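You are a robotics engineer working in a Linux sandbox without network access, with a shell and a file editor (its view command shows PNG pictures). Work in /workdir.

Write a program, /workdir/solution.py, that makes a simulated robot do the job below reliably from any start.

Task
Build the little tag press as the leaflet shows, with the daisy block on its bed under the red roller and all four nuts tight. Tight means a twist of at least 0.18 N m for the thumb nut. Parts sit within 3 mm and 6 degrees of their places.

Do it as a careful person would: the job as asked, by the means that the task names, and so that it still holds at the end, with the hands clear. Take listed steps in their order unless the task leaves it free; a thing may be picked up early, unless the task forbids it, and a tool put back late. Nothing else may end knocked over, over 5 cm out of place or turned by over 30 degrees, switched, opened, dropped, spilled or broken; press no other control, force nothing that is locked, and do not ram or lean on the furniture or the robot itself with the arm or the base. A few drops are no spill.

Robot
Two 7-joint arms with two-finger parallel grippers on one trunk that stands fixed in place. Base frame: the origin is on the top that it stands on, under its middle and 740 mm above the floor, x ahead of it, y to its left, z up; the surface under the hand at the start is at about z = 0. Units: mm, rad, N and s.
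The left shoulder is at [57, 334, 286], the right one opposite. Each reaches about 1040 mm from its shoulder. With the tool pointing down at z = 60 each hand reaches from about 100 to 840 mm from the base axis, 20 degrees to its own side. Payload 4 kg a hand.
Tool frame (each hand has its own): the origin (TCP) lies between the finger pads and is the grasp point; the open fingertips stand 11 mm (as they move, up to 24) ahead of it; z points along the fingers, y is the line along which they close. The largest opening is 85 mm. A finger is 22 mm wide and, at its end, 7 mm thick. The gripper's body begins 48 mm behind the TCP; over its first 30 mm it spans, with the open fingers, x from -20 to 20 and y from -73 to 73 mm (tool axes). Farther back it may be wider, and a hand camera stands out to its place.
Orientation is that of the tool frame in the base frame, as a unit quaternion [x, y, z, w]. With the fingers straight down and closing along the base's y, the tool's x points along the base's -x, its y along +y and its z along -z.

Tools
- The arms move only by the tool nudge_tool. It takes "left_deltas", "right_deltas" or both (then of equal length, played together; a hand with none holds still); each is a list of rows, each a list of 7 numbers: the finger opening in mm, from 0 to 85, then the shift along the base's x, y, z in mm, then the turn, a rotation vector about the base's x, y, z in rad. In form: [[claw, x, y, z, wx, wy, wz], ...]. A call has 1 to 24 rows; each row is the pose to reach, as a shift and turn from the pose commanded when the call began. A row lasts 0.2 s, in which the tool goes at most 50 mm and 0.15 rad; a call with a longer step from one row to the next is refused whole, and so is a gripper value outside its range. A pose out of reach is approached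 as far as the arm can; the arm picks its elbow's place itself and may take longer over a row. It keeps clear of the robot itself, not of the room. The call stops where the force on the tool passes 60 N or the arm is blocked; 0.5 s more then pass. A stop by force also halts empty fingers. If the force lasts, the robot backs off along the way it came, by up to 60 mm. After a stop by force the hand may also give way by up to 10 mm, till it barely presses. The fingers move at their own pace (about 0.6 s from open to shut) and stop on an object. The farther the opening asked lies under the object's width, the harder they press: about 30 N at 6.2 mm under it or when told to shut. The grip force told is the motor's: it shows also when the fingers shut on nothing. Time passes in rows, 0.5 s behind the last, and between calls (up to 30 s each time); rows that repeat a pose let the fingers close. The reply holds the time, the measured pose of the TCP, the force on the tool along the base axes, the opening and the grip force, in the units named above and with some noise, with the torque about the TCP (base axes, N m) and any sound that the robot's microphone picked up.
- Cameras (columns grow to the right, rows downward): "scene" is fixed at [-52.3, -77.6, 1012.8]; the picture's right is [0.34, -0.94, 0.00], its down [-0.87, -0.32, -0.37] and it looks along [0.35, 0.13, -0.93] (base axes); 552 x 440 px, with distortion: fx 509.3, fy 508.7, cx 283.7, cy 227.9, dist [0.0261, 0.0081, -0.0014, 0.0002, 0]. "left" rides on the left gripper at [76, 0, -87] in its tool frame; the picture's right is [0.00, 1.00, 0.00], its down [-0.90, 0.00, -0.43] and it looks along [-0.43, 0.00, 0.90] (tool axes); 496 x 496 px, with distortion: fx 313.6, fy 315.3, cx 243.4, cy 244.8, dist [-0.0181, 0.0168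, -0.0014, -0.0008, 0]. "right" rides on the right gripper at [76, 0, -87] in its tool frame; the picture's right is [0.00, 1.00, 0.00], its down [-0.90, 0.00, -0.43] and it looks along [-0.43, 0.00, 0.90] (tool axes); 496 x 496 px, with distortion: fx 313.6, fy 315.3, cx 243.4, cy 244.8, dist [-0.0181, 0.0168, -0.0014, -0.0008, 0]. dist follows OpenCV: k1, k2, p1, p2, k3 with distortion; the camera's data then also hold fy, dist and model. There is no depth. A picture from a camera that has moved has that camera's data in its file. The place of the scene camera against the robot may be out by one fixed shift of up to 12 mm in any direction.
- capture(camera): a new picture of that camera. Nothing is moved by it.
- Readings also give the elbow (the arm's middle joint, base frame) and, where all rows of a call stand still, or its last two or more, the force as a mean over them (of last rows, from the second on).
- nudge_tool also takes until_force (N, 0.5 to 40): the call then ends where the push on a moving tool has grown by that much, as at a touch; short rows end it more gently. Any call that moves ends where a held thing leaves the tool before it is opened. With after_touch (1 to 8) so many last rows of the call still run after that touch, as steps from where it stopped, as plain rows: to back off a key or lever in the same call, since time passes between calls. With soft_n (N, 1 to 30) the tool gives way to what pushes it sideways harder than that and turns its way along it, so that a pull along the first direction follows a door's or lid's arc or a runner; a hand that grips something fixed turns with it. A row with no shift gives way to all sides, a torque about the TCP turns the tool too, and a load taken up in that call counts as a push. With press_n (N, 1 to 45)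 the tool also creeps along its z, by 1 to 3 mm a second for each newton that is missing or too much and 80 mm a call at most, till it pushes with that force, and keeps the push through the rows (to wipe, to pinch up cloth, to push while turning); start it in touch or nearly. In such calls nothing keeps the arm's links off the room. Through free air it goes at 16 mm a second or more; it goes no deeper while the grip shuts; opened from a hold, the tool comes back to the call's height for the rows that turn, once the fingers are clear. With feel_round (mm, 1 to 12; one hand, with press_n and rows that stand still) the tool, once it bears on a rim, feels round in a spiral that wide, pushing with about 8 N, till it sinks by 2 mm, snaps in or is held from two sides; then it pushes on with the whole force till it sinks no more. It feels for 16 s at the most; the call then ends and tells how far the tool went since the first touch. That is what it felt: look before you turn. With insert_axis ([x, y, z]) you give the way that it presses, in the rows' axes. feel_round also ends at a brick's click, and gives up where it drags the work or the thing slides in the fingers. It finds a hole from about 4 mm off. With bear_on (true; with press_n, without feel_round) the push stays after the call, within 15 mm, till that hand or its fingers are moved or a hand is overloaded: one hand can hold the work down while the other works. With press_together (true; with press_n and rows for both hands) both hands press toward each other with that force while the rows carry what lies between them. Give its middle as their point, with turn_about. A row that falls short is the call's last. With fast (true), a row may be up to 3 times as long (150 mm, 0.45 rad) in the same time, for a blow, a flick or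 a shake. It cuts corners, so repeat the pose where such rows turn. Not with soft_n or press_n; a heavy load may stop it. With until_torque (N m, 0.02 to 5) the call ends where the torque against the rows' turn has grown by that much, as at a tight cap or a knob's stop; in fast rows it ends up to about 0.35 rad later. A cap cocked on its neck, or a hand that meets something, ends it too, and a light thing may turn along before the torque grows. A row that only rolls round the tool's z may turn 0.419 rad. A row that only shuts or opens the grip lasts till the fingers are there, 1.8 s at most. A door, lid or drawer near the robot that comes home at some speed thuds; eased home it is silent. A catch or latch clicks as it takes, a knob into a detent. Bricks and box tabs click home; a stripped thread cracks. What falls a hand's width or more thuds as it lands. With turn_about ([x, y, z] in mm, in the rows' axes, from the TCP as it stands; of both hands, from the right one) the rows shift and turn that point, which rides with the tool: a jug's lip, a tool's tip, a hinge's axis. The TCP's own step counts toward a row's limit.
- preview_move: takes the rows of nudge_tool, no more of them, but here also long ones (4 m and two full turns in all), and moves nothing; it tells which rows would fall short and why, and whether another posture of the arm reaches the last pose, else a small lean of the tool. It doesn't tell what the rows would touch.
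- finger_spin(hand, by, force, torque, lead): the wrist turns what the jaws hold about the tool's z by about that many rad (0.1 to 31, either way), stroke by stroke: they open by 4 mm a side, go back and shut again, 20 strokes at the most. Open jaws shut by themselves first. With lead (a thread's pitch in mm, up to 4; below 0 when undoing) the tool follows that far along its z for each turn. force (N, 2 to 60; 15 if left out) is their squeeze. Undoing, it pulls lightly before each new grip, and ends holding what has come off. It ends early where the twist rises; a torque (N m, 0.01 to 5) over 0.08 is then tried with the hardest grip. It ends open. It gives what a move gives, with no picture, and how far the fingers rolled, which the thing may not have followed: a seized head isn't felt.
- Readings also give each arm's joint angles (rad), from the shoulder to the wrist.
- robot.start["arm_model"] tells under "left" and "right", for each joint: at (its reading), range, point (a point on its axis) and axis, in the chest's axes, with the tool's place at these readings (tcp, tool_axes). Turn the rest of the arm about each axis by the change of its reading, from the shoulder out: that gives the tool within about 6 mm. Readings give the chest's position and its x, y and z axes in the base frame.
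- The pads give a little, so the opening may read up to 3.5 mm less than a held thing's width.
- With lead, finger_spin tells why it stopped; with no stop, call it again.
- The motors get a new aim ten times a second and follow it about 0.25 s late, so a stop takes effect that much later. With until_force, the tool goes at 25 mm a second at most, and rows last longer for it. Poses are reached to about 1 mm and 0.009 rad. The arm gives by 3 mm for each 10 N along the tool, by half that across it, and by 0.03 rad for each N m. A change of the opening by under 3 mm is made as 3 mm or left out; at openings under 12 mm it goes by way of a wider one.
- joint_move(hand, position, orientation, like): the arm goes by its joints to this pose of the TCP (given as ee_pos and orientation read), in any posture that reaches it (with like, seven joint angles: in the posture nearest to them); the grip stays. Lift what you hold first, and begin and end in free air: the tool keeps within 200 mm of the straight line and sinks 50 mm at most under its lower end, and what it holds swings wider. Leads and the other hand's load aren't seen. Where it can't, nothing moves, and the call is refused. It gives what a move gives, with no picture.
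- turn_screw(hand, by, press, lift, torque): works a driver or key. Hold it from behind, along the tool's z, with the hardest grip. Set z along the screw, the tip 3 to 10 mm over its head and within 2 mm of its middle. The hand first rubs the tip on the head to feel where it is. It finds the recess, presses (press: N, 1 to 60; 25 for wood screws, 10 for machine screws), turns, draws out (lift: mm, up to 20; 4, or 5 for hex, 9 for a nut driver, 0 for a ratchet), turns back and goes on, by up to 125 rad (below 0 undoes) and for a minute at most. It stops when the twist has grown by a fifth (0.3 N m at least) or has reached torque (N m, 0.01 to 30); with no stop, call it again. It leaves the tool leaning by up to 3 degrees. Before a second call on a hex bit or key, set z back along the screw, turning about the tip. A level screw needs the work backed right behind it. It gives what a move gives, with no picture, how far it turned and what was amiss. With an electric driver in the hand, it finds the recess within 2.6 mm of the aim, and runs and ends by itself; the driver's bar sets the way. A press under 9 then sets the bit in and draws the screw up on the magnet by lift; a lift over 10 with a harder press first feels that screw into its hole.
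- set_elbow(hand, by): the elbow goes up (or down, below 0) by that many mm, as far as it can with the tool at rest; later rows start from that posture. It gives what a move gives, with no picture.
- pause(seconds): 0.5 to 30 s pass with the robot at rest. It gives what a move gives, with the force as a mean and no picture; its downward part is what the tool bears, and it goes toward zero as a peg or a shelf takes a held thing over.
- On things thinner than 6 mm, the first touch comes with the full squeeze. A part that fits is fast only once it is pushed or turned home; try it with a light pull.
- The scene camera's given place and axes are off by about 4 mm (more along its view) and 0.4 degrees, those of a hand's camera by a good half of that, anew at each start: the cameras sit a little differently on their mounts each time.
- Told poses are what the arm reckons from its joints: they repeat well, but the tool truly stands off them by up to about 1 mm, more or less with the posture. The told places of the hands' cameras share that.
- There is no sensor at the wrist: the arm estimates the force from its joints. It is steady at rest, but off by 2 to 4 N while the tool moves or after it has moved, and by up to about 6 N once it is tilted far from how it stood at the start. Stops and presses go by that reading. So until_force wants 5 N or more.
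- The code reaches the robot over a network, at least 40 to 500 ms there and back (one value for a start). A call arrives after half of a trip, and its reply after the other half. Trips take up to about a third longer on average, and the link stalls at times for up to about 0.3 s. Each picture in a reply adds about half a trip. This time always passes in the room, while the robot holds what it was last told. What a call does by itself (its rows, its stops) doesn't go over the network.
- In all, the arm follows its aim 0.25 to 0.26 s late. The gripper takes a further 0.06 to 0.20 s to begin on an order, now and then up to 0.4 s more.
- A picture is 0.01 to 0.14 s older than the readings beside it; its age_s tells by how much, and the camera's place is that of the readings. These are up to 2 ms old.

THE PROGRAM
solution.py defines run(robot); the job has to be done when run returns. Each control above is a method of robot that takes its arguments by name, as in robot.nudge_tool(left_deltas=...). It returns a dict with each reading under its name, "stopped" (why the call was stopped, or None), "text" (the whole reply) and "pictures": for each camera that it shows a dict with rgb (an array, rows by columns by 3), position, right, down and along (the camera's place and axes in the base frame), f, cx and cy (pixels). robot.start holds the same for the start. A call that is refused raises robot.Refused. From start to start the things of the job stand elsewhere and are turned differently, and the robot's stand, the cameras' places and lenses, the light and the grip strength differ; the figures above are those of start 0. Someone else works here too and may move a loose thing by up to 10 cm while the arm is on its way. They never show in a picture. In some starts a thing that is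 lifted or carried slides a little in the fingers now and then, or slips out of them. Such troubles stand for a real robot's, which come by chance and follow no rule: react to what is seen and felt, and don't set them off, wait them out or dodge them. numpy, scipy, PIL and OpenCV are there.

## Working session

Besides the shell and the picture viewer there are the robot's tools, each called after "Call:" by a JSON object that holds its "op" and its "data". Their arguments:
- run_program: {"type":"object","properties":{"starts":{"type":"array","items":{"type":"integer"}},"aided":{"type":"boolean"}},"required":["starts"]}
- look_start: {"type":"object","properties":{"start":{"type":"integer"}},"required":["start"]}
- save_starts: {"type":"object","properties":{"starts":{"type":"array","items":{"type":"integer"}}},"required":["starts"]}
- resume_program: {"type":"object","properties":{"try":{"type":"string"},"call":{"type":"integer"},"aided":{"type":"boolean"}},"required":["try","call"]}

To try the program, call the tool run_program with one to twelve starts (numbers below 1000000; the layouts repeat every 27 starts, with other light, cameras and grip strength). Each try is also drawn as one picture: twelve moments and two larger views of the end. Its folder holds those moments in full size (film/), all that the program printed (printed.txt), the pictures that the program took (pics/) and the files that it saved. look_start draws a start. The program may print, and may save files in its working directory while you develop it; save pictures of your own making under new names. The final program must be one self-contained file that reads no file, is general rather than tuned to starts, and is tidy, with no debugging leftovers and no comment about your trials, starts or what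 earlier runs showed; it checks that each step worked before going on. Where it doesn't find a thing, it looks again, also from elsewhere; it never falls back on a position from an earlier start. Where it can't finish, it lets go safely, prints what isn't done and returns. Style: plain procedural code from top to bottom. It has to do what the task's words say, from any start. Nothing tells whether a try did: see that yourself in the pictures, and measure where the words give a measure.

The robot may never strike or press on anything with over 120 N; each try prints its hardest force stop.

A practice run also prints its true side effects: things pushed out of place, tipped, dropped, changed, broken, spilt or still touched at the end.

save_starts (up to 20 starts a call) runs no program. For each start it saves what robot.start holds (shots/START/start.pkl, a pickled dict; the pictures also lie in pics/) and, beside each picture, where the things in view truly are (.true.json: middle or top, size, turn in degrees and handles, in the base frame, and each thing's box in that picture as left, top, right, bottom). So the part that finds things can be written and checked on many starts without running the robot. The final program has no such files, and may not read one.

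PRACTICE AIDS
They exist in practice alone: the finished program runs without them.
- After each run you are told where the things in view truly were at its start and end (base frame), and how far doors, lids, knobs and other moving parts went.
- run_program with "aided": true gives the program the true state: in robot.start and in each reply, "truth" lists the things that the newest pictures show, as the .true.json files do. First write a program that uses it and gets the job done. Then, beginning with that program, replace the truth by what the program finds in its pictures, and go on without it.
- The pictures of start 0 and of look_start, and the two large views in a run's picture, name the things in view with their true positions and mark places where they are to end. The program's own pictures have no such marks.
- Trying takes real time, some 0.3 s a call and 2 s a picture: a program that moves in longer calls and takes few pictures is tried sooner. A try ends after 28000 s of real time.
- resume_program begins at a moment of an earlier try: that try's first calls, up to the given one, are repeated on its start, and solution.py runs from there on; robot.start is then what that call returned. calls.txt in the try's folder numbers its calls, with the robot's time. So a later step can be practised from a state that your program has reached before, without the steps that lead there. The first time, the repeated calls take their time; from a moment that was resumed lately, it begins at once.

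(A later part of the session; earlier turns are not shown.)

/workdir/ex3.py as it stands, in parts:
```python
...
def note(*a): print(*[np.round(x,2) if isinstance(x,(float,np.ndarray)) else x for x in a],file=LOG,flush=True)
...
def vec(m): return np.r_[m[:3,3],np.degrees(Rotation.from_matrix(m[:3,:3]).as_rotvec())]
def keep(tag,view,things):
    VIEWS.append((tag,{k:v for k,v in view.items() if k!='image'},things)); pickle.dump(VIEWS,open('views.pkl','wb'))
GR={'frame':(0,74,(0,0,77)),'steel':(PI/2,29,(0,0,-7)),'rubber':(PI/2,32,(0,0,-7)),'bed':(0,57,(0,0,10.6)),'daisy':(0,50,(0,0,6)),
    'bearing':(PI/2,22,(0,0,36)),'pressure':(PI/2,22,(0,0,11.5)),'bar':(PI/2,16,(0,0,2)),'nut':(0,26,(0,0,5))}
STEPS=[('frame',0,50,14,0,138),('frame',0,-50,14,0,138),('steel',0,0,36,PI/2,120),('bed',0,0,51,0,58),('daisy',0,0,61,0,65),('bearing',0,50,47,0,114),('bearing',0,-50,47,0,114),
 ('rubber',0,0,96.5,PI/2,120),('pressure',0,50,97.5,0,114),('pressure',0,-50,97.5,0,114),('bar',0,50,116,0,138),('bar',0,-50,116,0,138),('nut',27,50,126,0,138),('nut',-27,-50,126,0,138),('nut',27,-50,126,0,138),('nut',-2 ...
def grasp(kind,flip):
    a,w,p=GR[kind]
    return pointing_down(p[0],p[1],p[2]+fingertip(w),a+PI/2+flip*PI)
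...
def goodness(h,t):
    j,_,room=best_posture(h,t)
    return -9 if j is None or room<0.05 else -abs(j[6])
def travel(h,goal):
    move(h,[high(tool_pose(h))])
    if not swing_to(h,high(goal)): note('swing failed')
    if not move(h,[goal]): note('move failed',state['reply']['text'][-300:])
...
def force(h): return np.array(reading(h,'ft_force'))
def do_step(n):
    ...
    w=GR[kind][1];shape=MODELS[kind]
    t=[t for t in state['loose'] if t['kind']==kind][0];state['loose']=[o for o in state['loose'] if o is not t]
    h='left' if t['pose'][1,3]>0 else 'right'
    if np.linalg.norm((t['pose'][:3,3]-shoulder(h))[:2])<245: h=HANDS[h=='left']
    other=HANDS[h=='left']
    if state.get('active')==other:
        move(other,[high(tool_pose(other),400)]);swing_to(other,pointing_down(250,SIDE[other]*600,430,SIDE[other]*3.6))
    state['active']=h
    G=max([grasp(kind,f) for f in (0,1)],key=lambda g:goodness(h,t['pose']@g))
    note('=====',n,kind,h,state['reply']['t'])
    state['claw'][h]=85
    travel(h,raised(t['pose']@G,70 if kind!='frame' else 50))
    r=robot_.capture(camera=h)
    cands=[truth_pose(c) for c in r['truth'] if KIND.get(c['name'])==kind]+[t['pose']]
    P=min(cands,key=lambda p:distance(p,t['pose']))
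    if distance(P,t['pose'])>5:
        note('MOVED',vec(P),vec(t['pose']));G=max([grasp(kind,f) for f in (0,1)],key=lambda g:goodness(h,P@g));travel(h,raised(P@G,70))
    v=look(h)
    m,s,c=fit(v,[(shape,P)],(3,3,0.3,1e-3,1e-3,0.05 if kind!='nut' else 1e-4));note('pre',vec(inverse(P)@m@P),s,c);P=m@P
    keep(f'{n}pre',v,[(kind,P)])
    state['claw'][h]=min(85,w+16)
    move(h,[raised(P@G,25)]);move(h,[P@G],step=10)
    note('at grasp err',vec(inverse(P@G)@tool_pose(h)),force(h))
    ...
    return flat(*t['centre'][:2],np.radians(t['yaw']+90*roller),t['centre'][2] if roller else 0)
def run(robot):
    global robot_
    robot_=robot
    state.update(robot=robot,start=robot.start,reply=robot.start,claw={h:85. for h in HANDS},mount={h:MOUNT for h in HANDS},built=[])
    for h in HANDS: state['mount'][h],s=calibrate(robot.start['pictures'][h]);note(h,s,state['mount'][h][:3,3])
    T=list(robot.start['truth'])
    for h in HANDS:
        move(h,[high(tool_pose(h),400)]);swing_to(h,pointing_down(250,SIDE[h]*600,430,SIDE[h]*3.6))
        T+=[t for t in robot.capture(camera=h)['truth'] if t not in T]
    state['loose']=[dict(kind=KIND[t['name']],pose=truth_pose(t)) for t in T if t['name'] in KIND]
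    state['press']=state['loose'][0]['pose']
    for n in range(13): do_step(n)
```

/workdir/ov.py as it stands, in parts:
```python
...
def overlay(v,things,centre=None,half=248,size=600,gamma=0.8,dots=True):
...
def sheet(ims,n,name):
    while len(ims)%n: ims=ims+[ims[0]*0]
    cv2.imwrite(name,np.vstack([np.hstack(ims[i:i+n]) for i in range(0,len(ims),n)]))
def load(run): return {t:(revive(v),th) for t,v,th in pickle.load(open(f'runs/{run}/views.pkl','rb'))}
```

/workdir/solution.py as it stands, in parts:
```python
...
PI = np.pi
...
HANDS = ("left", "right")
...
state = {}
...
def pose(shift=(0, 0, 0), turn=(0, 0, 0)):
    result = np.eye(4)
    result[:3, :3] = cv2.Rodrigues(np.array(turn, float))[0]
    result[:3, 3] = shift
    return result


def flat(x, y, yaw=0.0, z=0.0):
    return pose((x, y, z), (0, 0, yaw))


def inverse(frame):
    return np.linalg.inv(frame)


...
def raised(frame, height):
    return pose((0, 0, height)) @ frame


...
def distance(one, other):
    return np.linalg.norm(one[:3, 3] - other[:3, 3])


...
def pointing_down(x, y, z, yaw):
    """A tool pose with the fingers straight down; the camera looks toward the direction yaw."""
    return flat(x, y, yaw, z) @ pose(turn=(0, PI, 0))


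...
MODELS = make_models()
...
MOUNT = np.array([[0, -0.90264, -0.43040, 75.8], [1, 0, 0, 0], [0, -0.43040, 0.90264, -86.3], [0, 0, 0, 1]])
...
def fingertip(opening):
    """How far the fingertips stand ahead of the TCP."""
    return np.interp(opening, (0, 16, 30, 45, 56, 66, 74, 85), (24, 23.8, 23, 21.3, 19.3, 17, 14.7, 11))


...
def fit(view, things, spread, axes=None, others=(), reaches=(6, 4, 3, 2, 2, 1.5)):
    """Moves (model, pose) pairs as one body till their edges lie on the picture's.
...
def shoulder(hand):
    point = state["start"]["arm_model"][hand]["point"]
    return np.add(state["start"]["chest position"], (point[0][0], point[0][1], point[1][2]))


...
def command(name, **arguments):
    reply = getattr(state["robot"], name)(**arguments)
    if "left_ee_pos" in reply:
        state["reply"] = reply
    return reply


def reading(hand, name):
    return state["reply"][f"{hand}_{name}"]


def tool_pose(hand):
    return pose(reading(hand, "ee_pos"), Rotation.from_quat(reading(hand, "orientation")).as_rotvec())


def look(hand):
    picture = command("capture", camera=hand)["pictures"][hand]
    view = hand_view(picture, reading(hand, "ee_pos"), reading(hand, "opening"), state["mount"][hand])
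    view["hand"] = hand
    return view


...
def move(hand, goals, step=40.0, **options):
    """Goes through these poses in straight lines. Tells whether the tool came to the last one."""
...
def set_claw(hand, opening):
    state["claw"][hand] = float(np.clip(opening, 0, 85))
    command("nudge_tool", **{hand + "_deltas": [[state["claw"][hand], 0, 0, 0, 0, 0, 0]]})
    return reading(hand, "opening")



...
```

View /workdir/runs/011_start20/film.png

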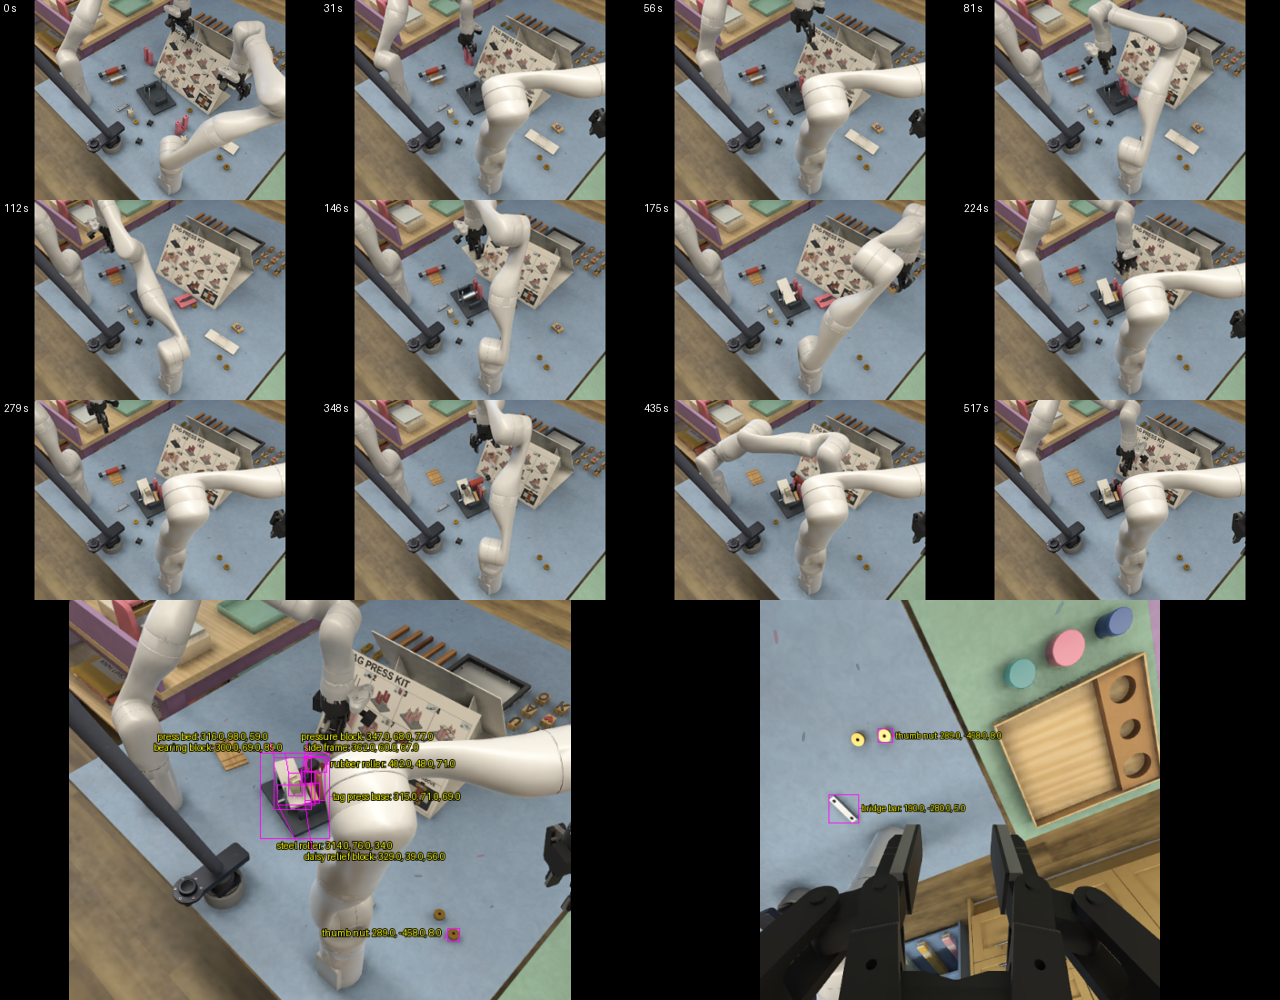

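```bash
cd /workdir
ls -la --time-style=full-iso runs/011_start23 runs/011_start20 | grep -E "solution|log"; python - <<'E'
from ov import *
V=load('011_start20')
ims=[overlay(*V[t],size=490) for t in ('1hover0','1after','2hover0','2after')]
V=load('011_start23')
ims+=[overlay(*V[t],size=490) for t in ('3pre','12hover1','12spin0','12spin2')]
sheet(ims,4,'v/a.png')
E
```

```text
-rw-r--r--  1 agent agent    13624 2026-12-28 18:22:53.306356796 +0000 log.txt
-rw-r--r--  1 agent agent    29627 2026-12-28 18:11:41.003408432 +0000 solution.py
-rw-r--r--  1 agent agent    11606 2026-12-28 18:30:42.026356796 +0000 log.txt
-rw-r--r--  1 agent agent    29627 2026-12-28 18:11:47.205349328 +0000 solution.py
```

View /workdir/v/a.png

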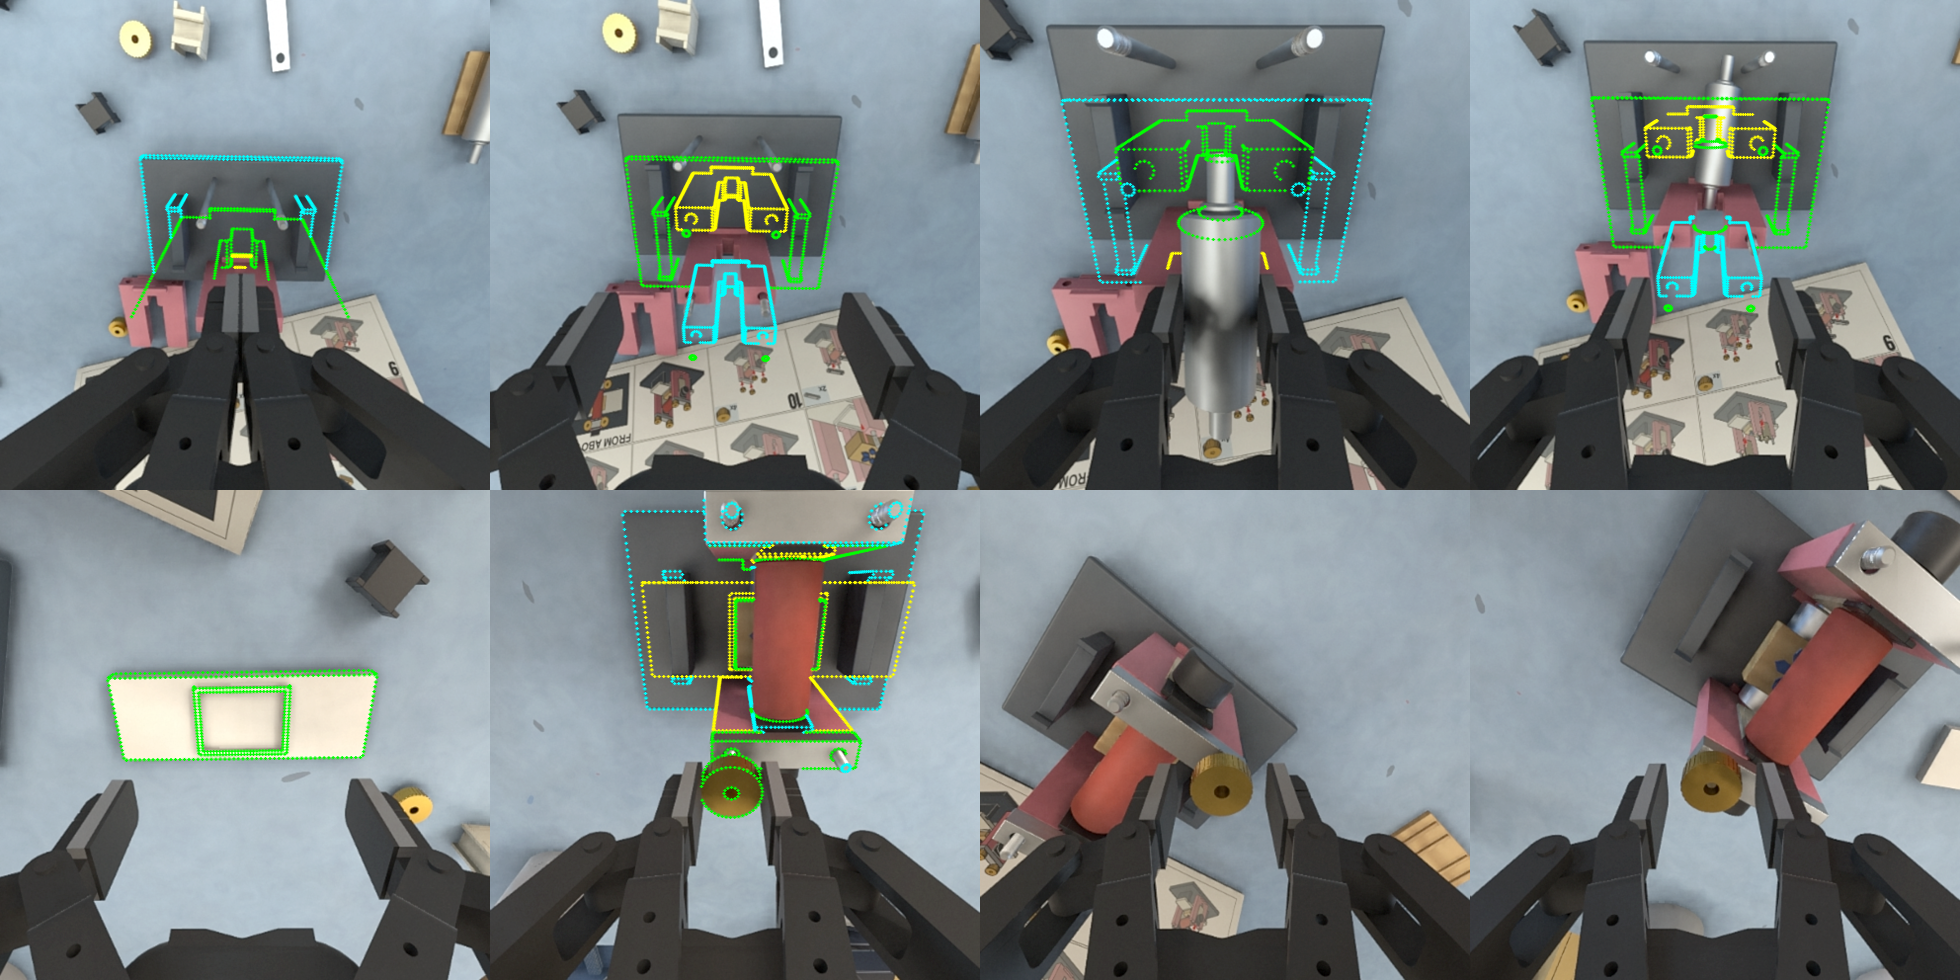

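```bash
cd /workdir; grep -n -E " 1(6[5-9]|7[0-9])\.[0-9] s" runs/011_start23/calls.txt; python - <<'E'
s=open('ex3.py').read()
s=s[:s.index('def run(robot):')]
s=s.replace("'bed':(0,57,(0,0,10.6))","'bed':(PI/2,56,(81,0,1.2))").replace("('frame',0,50,14,0,138),('frame',0,-50,14,0,138),('steel',0,0,36,PI/2,120),('bed',0,0,51,0,58),('daisy',0,0,61,0,65)","('frame',0,50,17,0,138),('frame',0,-50,17,0,138),('steel',0,0,37,PI/2,120),('bed',0,0,52,0,60),('daisy',0,0,62,0,66)")
s=s.replace("G=max([grasp(kind,f) for f in (0,1)],key=lambda g:goodness(h,t['pose']@g))","G=max([grasp(kind,f) for f in (0,1)],key=lambda g:goodness(h,t['pose']@g)) if kind!='bed' else grasp(kind,1)")
s+='''
def run(robot):
    global robot_
    robot_=robot
    state.update(robot=robot,start=robot.start,reply=robot.start,claw={h:85. for h in HANDS},mount={h:MOUNT.copy() for h in HANDS})
    state['start']=dict(START)
    state['mount']['left'][:3,3]=(74.46,-0.24,-86.31);state['mount']['right'][:3,3]=(77.64,-0.05,-90.21)
    command('pause',seconds=0.5)
    state['press']=flat(357,95,np.radians(90))
    h='right'
    if state['reply']['t']>700:
        for tq in (0.25,0.32,0.4,0.5,0.65,0.8,1.1):
            r=command('finger_spin',hand=h,by=2.0,force=15,torque=tq,lead=1.0)
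            note(tq,{k:v for k,v in r.items() if not k.startswith(('left_','right_','chest','truth','text'))},reading(h,'torque'),reading(h,'ft_force'))
            r=robot.capture(camera=h);note([(t['centre'],t['yaw']) for t in r['truth'] if t['name'] in('tag press base','thumb nut') and t['centre'][2]>50])
        note(state['reply']['text'])
        return
    state['built']=[('frame',flat(0,50,0,17)),('frame',flat(0,-50,0,17)),('steel',flat(0,0,PI/2,37))]
    P=flat(390,-150,np.radians(112));shape=MODELS['bed']
    for name,G,w in [('end',pointing_down(81,0,1.2+fingertip(56),0),56),('rim',pointing_down(0,0,10.2+fingertip(57),PI/2),57),('rim',pointing_down(0,0,11+fingertip(57),PI/2),57)]:
        if name=='rim' and goodness(h,P@G)<goodness(h,P@flat(0,0,PI)@G): G=flat(0,0,PI)@G
        state['claw'][h]=72;travel(h,raised(P@G,70))
        v=look(h);m,s,c=fit(v,[(shape,P)],(3,3,0.01,1e-3,1e-3,0.05));P=m@P;note(name,s,c)
        move(h,[raised(P@G,25)]);move(h,[P@G],step=10);note('err',vec(inverse(P@G)@tool_pose(h)),force(h));note(set_claw(h,0))
        inhand=inverse(tool_pose(h))@P;first=inhand
        for k,goals in enumerate([[raised(P@G,40)],[raised(P@G,60)@pose(turn=(0,0,0.5)),raised(P@G,120),raised(P@G,40)],None]):
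            if goals: move(h,goals,step=15 if k==0 else 40)
            else: command('pause',seconds=20)
            v=look(h);m,s,c=fit(v,[(shape,v['tool']@inhand)],(2,0.5,1,0.05,0.05,0.02),v['tool']);inhand=inverse(v['tool'])@m@v['tool']@inhand
            note('inhand',vec(inhand@inverse(first)),s,c,force(h),reading(h,'opening'));keep(f'{name}{k}',v,[('bed',v['tool']@inhand)])
        move(h,[raised(P,6)@inverse(inhand)],step=10);move(h,[raised(P,0.3)@inverse(inhand)],step=2);set_claw(h,72);move(h,[raised(P@G,70)])
    state['loose']=[dict(kind='bed',pose=P@flat(0,0,PI)),dict(kind='daisy',pose=flat(581,-190,np.radians(20)))]
    state['active']='right'
    do_step(3);do_step(4)
'''
import pickle
st=pickle.load(open('shots/23/start.pkl','rb'))
s+='START='+repr({k:st[k] for k in('arm_model','chest position')})+'\n'
s=s.replace("P=min(cands,key=lambda p:distance(p,t['pose']))","P=min(cands,key=lambda p:distance(p,t['pose'])) if kind!='bed' else t['pose']").replace("grasp(kind,1)","grasp(kind,0)@pose(turn=(0,0,PI))")
open('ex4.py','w').write(s)
E
cat src/[a-e]_*.py ex4.py > solution.py; python -c "
import solution as s
print(s.grasp('bed',0)@s.pose(turn=(0,0,s.PI)), s.pointing_down(81,0,20,0))"
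```

```text
84:84 166.1 s nudge_tool
85:85 167.4 s nudge_tool
86:86 169.1 s nudge_tool
87:87 169.2 s capture
88:88 171.2 s nudge_tool
89:89 177.0 s joint_move
90:90 178.4 s nudge_tool
[[-1.00000000e+00  0.00000000e+00 -1.22464680e-16  8.10000000e+01]
 [ 0.00000000e+00  1.00000000e+00  1.49975978e-32  0.00000000e+00]
 [ 1.22464680e-16  1.49975978e-32 -1.00000000e+00  2.05000000e+01]
 [ 0.00000000e+00  0.00000000e+00  0.00000000e+00  1.00000000e+00]] [[-1.0000000e+00  0.0000000e+00  1.2246468e-16  8.1000000e+01]
 [ 0.0000000e+00  1.0000000e+00  0.0000000e+00  0.0000000e+00]
 [-1.2246468e-16  0.0000000e+00 -1.0000000e+00  2.0000000e+01]
 [ 0.0000000e+00  0.0000000e+00  0.0000000e+00  1.0000000e+00]]
```

Call:
{"op": "resume_program", "data": {"try": "011_start23", "call": 89, "aided": true}}

```text
start 23: the program ran to its end; ended at 392 s after 102 calls; force stops 0; side effects: none; picture: runs/012_start23/film.png
truly, at the start (base frame, mm): tag press base middle [357.0, 95.0, 69.0], turned 90.0 degrees; side frame middle [127.0, 196.0, 50.0], turned -114.0 degrees; bearing block middle [444.0, 368.0, 25.0], turned 62.0 degrees; pressure block middle [347.0, 227.0, 9.0], turned -178.0 degrees; bridge bar middle [378.0, 534.0, 5.0], turned 168.0 degrees; side frame middle [210.0, -163.0, 50.0], turned -62.0 degrees; bearing block middle [362.0, -361.0, 25.0], turned -75.0 degrees; pressure block middle [491.0, -191.0, 9.0], turned 76.0 degrees; bridge bar middle [373.0, 307.0, 5.0], turned 173.0 degrees; steel roller middle [306.0, 395.0, 21.0], turned -95.0 degrees; rubber roller middle [312.0, 463.0, 22.0], turned -95.0 degrees; press bed middle [390.0, -150.0, 7.0], turned 112.0 degrees; daisy relief block middle [581.0, -190.0, 9.0], turned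 20.0 degrees; thumb nut middle [137.0, -63.0, 8.0], turned 135.0 degrees; thumb nut middle [373.0, -288.0, 8.0], turned 21.0 degrees; thumb nut middle [566.0, -349.0, 8.0], turned -113.0 degrees
truly, at the end (base frame, mm): tag press base middle [357.0, 95.0, 69.0], turned 90.0 degrees; side frame middle [307.0, 95.0, 67.0], turned 90.0 degrees; bearing block middle [444.0, 368.0, 25.0], turned 62.0 degrees; pressure block middle [347.0, 227.0, 9.0], turned -178.0 degrees; bridge bar middle [378.0, 534.0, 5.0], turned 168.0 degrees; side frame middle [407.0, 94.0, 67.0], turned 90.0 degrees; bearing block middle [362.0, -361.0, 25.0], turned -75.0 degrees; pressure block middle [491.0, -191.0, 9.0], turned 76.0 degrees; bridge bar middle [373.0, 307.0, 5.0], turned 173.0 degrees; steel roller middle [357.0, 95.0, 37.0], turned -90.0 degrees; rubber roller middle [312.0, 463.0, 22.0], turned -95.0 degrees; press bed middle [358.0, 95.0, 59.0], turned 90.0 degrees; daisy relief block middle [358.0, 96.0, 71.0], turned -90.0 degrees; thumb nut middle [137.0, -63.0, 8.0], turned 135.0 degrees; thumb nut middle [373.0, -288.0, 8.0], turned 21.0 degrees; thumb nut middle [566.0, -349.0, 8.0], turned -113.0 degrees
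```

Call:
{"op": "resume_program", "data": {"try": "011_start23", "call": 359, "aided": true}}

```text
start 23: the program ran to its end; ended at 933 s after 15 calls; force stops 0; side effects: none; picture: runs/013_start23/film.png
truly, at the start (base frame, mm): tag press base middle [357.0, 95.0, 69.0], turned 90.0 degrees; side frame middle [127.0, 196.0, 50.0], turned -114.0 degrees; bearing block middle [444.0, 368.0, 25.0], turned 62.0 degrees; pressure block middle [347.0, 227.0, 9.0], turned -178.0 degrees; bridge bar middle [378.0, 534.0, 5.0], turned 168.0 degrees; side frame middle [210.0, -163.0, 50.0], turned -62.0 degrees; bearing block middle [362.0, -361.0, 25.0], turned -75.0 degrees; pressure block middle [491.0, -191.0, 9.0], turned 76.0 degrees; bridge bar middle [373.0, 307.0, 5.0], turned 173.0 degrees; steel roller middle [306.0, 395.0, 21.0], turned -95.0 degrees; rubber roller middle [312.0, 463.0, 22.0], turned -95.0 degrees; press bed middle [390.0, -150.0, 7.0], turned 112.0 degrees; daisy relief block middle [581.0, -190.0, 9.0], turned 20.0 degrees; thumb nut middle [137.0, -63.0, 8.0], turned 135.0 degrees; thumb nut middle [373.0, -288.0, 8.0], turned 21.0 degrees; thumb nut middle [566.0, -349.0, 8.0], turned -113.0 degrees
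truly, at the end (base frame, mm):
```

```bash
cd /workdir; cut -c1-200 runs/012_start23/log.txt; cut -c1-300 runs/013_start23/log.txt
```

```text
end 0.89 290
err [-0.23 -0.12 -0.02  0.   -0.02 -0.13] [-0.8 -0.2 -0.2]
56.2
inhand [ 1.17 -0.11  1.05  0.56 -2.83  0.24] 0.36 205 [-0.3 -0.2  1.3] 40.6
inhand [ 0.97 -0.07  2.14 -0.44 -6.   -0.03] 0.32 210 [ 0.2 -0.6 -0.3] 0.0
inhand [ 0.81 -0.29  2.84  0.97 -6.28  0.52] 0.32 210 [ 0.3 -0.8 -0.4] 0.0
rim 0.58 399
err [ 0.72  0.21 -0.43  0.01 -0.   -0.14] [-0.5 -1.8 -0.6]
57.3
inhand [-0.22  0.57  0.4   0.15  2.05 -0.89] 0.45 336 [-0.9 -0.6 -0.2] 57.3
inhand [-0.13  0.62  0.68  0.11  2.74 -0.83] 0.41 337 [ 0.6 -1.7 -1.6] 57.3
inhand [ 2.    0.45  0.66 -0.07 -0.23  0.43] 0.93 338 [ 0.4 -1.6 -1.6] 57.3
rim 0.95 399
err [ 0.08 -0.24 -0.13 -0.22 -0.06  0.06] [-0.3 -0.9 -0.5]
57.3
inhand [ 0.2   0.2   0.8  -0.01 -0.42 -0.08] 0.96 335 [-0.3 -0.7 -1.4] 57.3
inhand [ 0.19  0.21  0.82 -0.   -0.42 -0.09] 0.96 334 [-0.8 -1.3 -0.7] 57.3
inhand [ 0.19  0.22  0.82  0.   -0.44 -0.09] 0.95 334 [-0.7 -1.3 -0.8] 57.3
===== 3 bed right 314.9
pre [-0.21 -0.18 -1.05 -0.    0.   -0.28] 1.0 288
at grasp err [-0.19  0.04 -0.25 -0.04 -0.09  0.03] [-0.5 -0.7  0.2]
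opening 56.2 26.5 [-0.1 -1.1  0.3]
inhand [ 0.31 -0.16 -0.34  0.03 -0.41 -0.27] 1.0 210 [ 0.3 -0.7 -2.4] 56.2
hover inhand [ 0.08 -0.05 -0.09  0.14 -0.1   0.06] 0.97 210
press [-0.51  0.23 -0.76  0.05  0.15  0.06] 0.6 648
off [ 0.51  0.14 17.88 -0.52  0.18  0.05]
hover inhand [ 0.01 -0.03 -0.01 -0.02 -0.07  0.02] 0.96 210
press [-0.11  0.08 -0.37  0.03  0.07  0.03] 0.55 632
off [-3.600e-01  5.600e-01  1.137e+01 -5.000e-02 -2.400e-01 -1.000e-02]
entry True None [ 0.23  0.11  2.28  0.28 -0.03 -0.02] [-0.1 -1.  -2.1]
down False [-0.27 -0.16  0.33  0.03  0.22 -0.1 ] [-0.1 -2.8 -1.2]
placed [ 0.37 -0.47 -0.35  0.12 -0.61 -0.07] 1.0 299
===== 4 daisy right 352.5
pre [-0.31 -0.18 -0.28  0.    0.    0.88] 0.93 191
at grasp err [ 0.19 -0.   -0.69  0.1   0.35 -0.15] [-0.6 -1.3  2.5]
opening 49.9 25.9 [ 1.  -0.7  0. ]
inhand [ 0.    0.31  0.23  0.02  0.24 -0.27] 0.89 155 [-0.1  0.4  0.2] 49.9
hover inhand [ 0.03 -0.01  0.28  0.03 -0.75  0.04] 0.88 155
press [-0.19 -0.1   0.47  0.13 -0.09 -0.14] 0.7 857
off [-0.36 -0.16 12.28 -0.66 -0.19 -0.1 ]
hover inhand [ 0.16 -0.03 -0.19  0.18  0.06  0.07] 0.82 155
press [-0.1  -0.17  0.23  0.06 -0.08  0.11] 0.72 839
off [ 0.44 -0.07  7.63  0.17  0.06 -0.28]
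entry True None [-1.1   0.33  0.13  0.09  0.15  0.25] [ 0.1 -1.9  4.6]
down False [-1.2   0.38 -0.06 -0.03  0.15  0.25] [-0.2 -1.4  0.3]
placed [-0.6  -0.32  0.13 -0.18 -0.04  0.35] 0.9 193
0.25 {'stopped': 'the twist at the wrist rose to the torque asked for', 't': 809.1, 'fingers rolled': 0.873, 'strokes': 2, 'pictures': {}} [0.26, -0.08, -0.06] [0.1, -1.6, -1.1]
[]
0.32 {'stopped': None, 't': 825.8, 'fingers rolled': 2.007, 'strokes': 3, 'pictures': {}} [0.25, -0.1, -0.12] [0.0, -1.4, 0.0]
[]
0.4 {'stopped': None, 't': 849.8, 'fingers rolled': 2.007, 'strokes': 3, 'pictures': {}} [0.4, 0.05, -0.03] [0.8, -1.4, 0.4]
[]
0.5 {'stopped': None, 't': 866.7, 'fingers rolled': 2.007, 'strokes': 2, 'pictures': {}} [0.16, -0.16, -0.03] [-0.1, -0.4, -0.2]
[]
0.65 {'stopped': None, 't': 889.9, 'fingers rolled': 2.007, 'strokes': 2, 'pictures': {}} [0.13, -0.15, -0.01] [-0.3, -0.1, 0.1]
[]
0.8 {'stopped': None, 't': 911.5, 'fingers rolled': 2.007, 'strokes': 2, 'pictures': {}} [0.28, -0.13, -0.13] [-0.4, -1.8, 0.5]
[]
1.1 {'stopped': None, 't': 933.0, 'fingers rolled': 2.007, 'strokes': 2, 'pictures': {}} [0.25, 0.09, -0.05] [1.4, -1.1, -0.2]
[]
t: 933.0
left_ee_pos: [249.9, 600.0, 429.6]
left_orientation: [0.974, 0.226, -0.001, 0.0]
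left_ft_force: [-0.8, -0.6, 1.8]
left_mean force: [-0.79, -0.53, 1.78]
left_torque: [-0.03, -0.29, 0.05]
left_opening: 36.3
left_gripper_force: 0.1
left_joint angles: [-2.079, 0.274, -1.478, 1.396, 0.276, 1.716, 0.187]
left_elbow: [-2.0, 418.9, 693.0]
right_ee_pos: [307.2, 121.5, 157.3]
right_orientation: [-0.546, 0.838, -0.002, 0.001]
right_ft_force: [1.4, -1.1, -0.2]
right_mean force: [1.29, -1.01, -0.1]
right_torque: [0.25, 0.09, -0.05]
right_opening: 38.6
right_gripper_force: 0.0
right_joint angles: [1.4, 0.661, 0.555, 1.504, -0.37, 1.084, -2.752]
right_elbow: [111.0, -74.1, 616.1]
chest position: [0.1, 0.1, 285.7]
chest axes: [[1.0, 0.0, 0.0], [0.0, 1.0, 0.0], [0.0, 0.0, 1.0]]
fingers rolled: 2.007
strokes: 2
```

View /workdir/runs/013_start23/film.png

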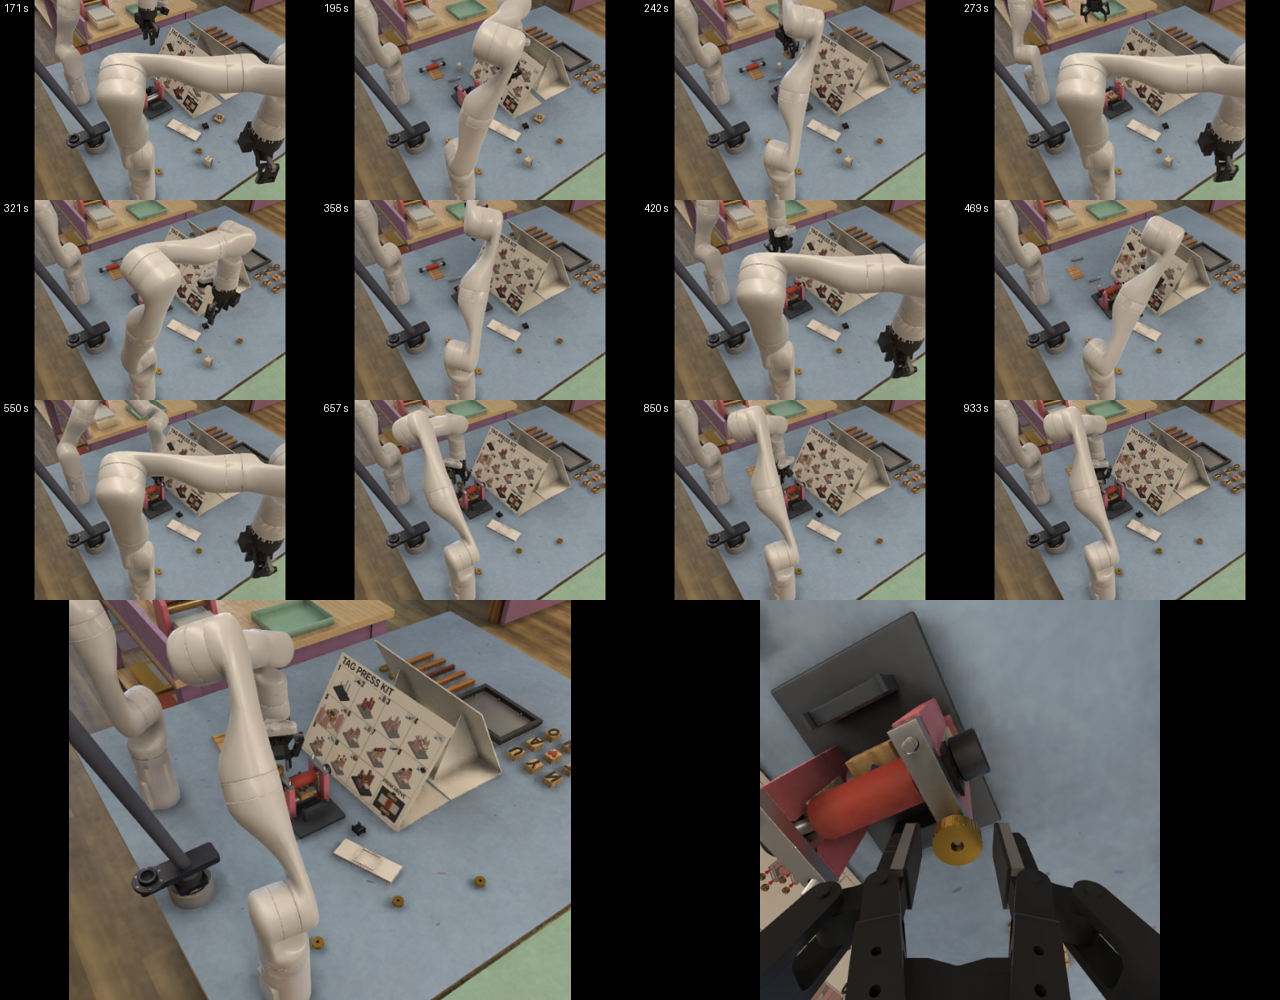

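```bash
cd /workdir; ls runs/013_start23/pics | head -30; python - <<'E'
import glob,cv2,numpy as np
f=sorted(glob.glob('runs/013_start23/pics/*right.png'))
ims=[cv2.imread(x) for x in f][-8:]
while len(ims)<8: ims.append(ims[0]*0)
cv2.imwrite('v/a.png',np.vstack([np.hstack(ims[:4]),np.hstack(ims[4:])]))
E
```

```text
406_right.json
406_right.png
409_right.json
409_right.png
411_right.json
411_right.png
414_right.json
414_right.png
416_right.json
416_right.png
418_right.json
418_right.png
421_right.json
421_right.png
423_right.json
423_right.png
```

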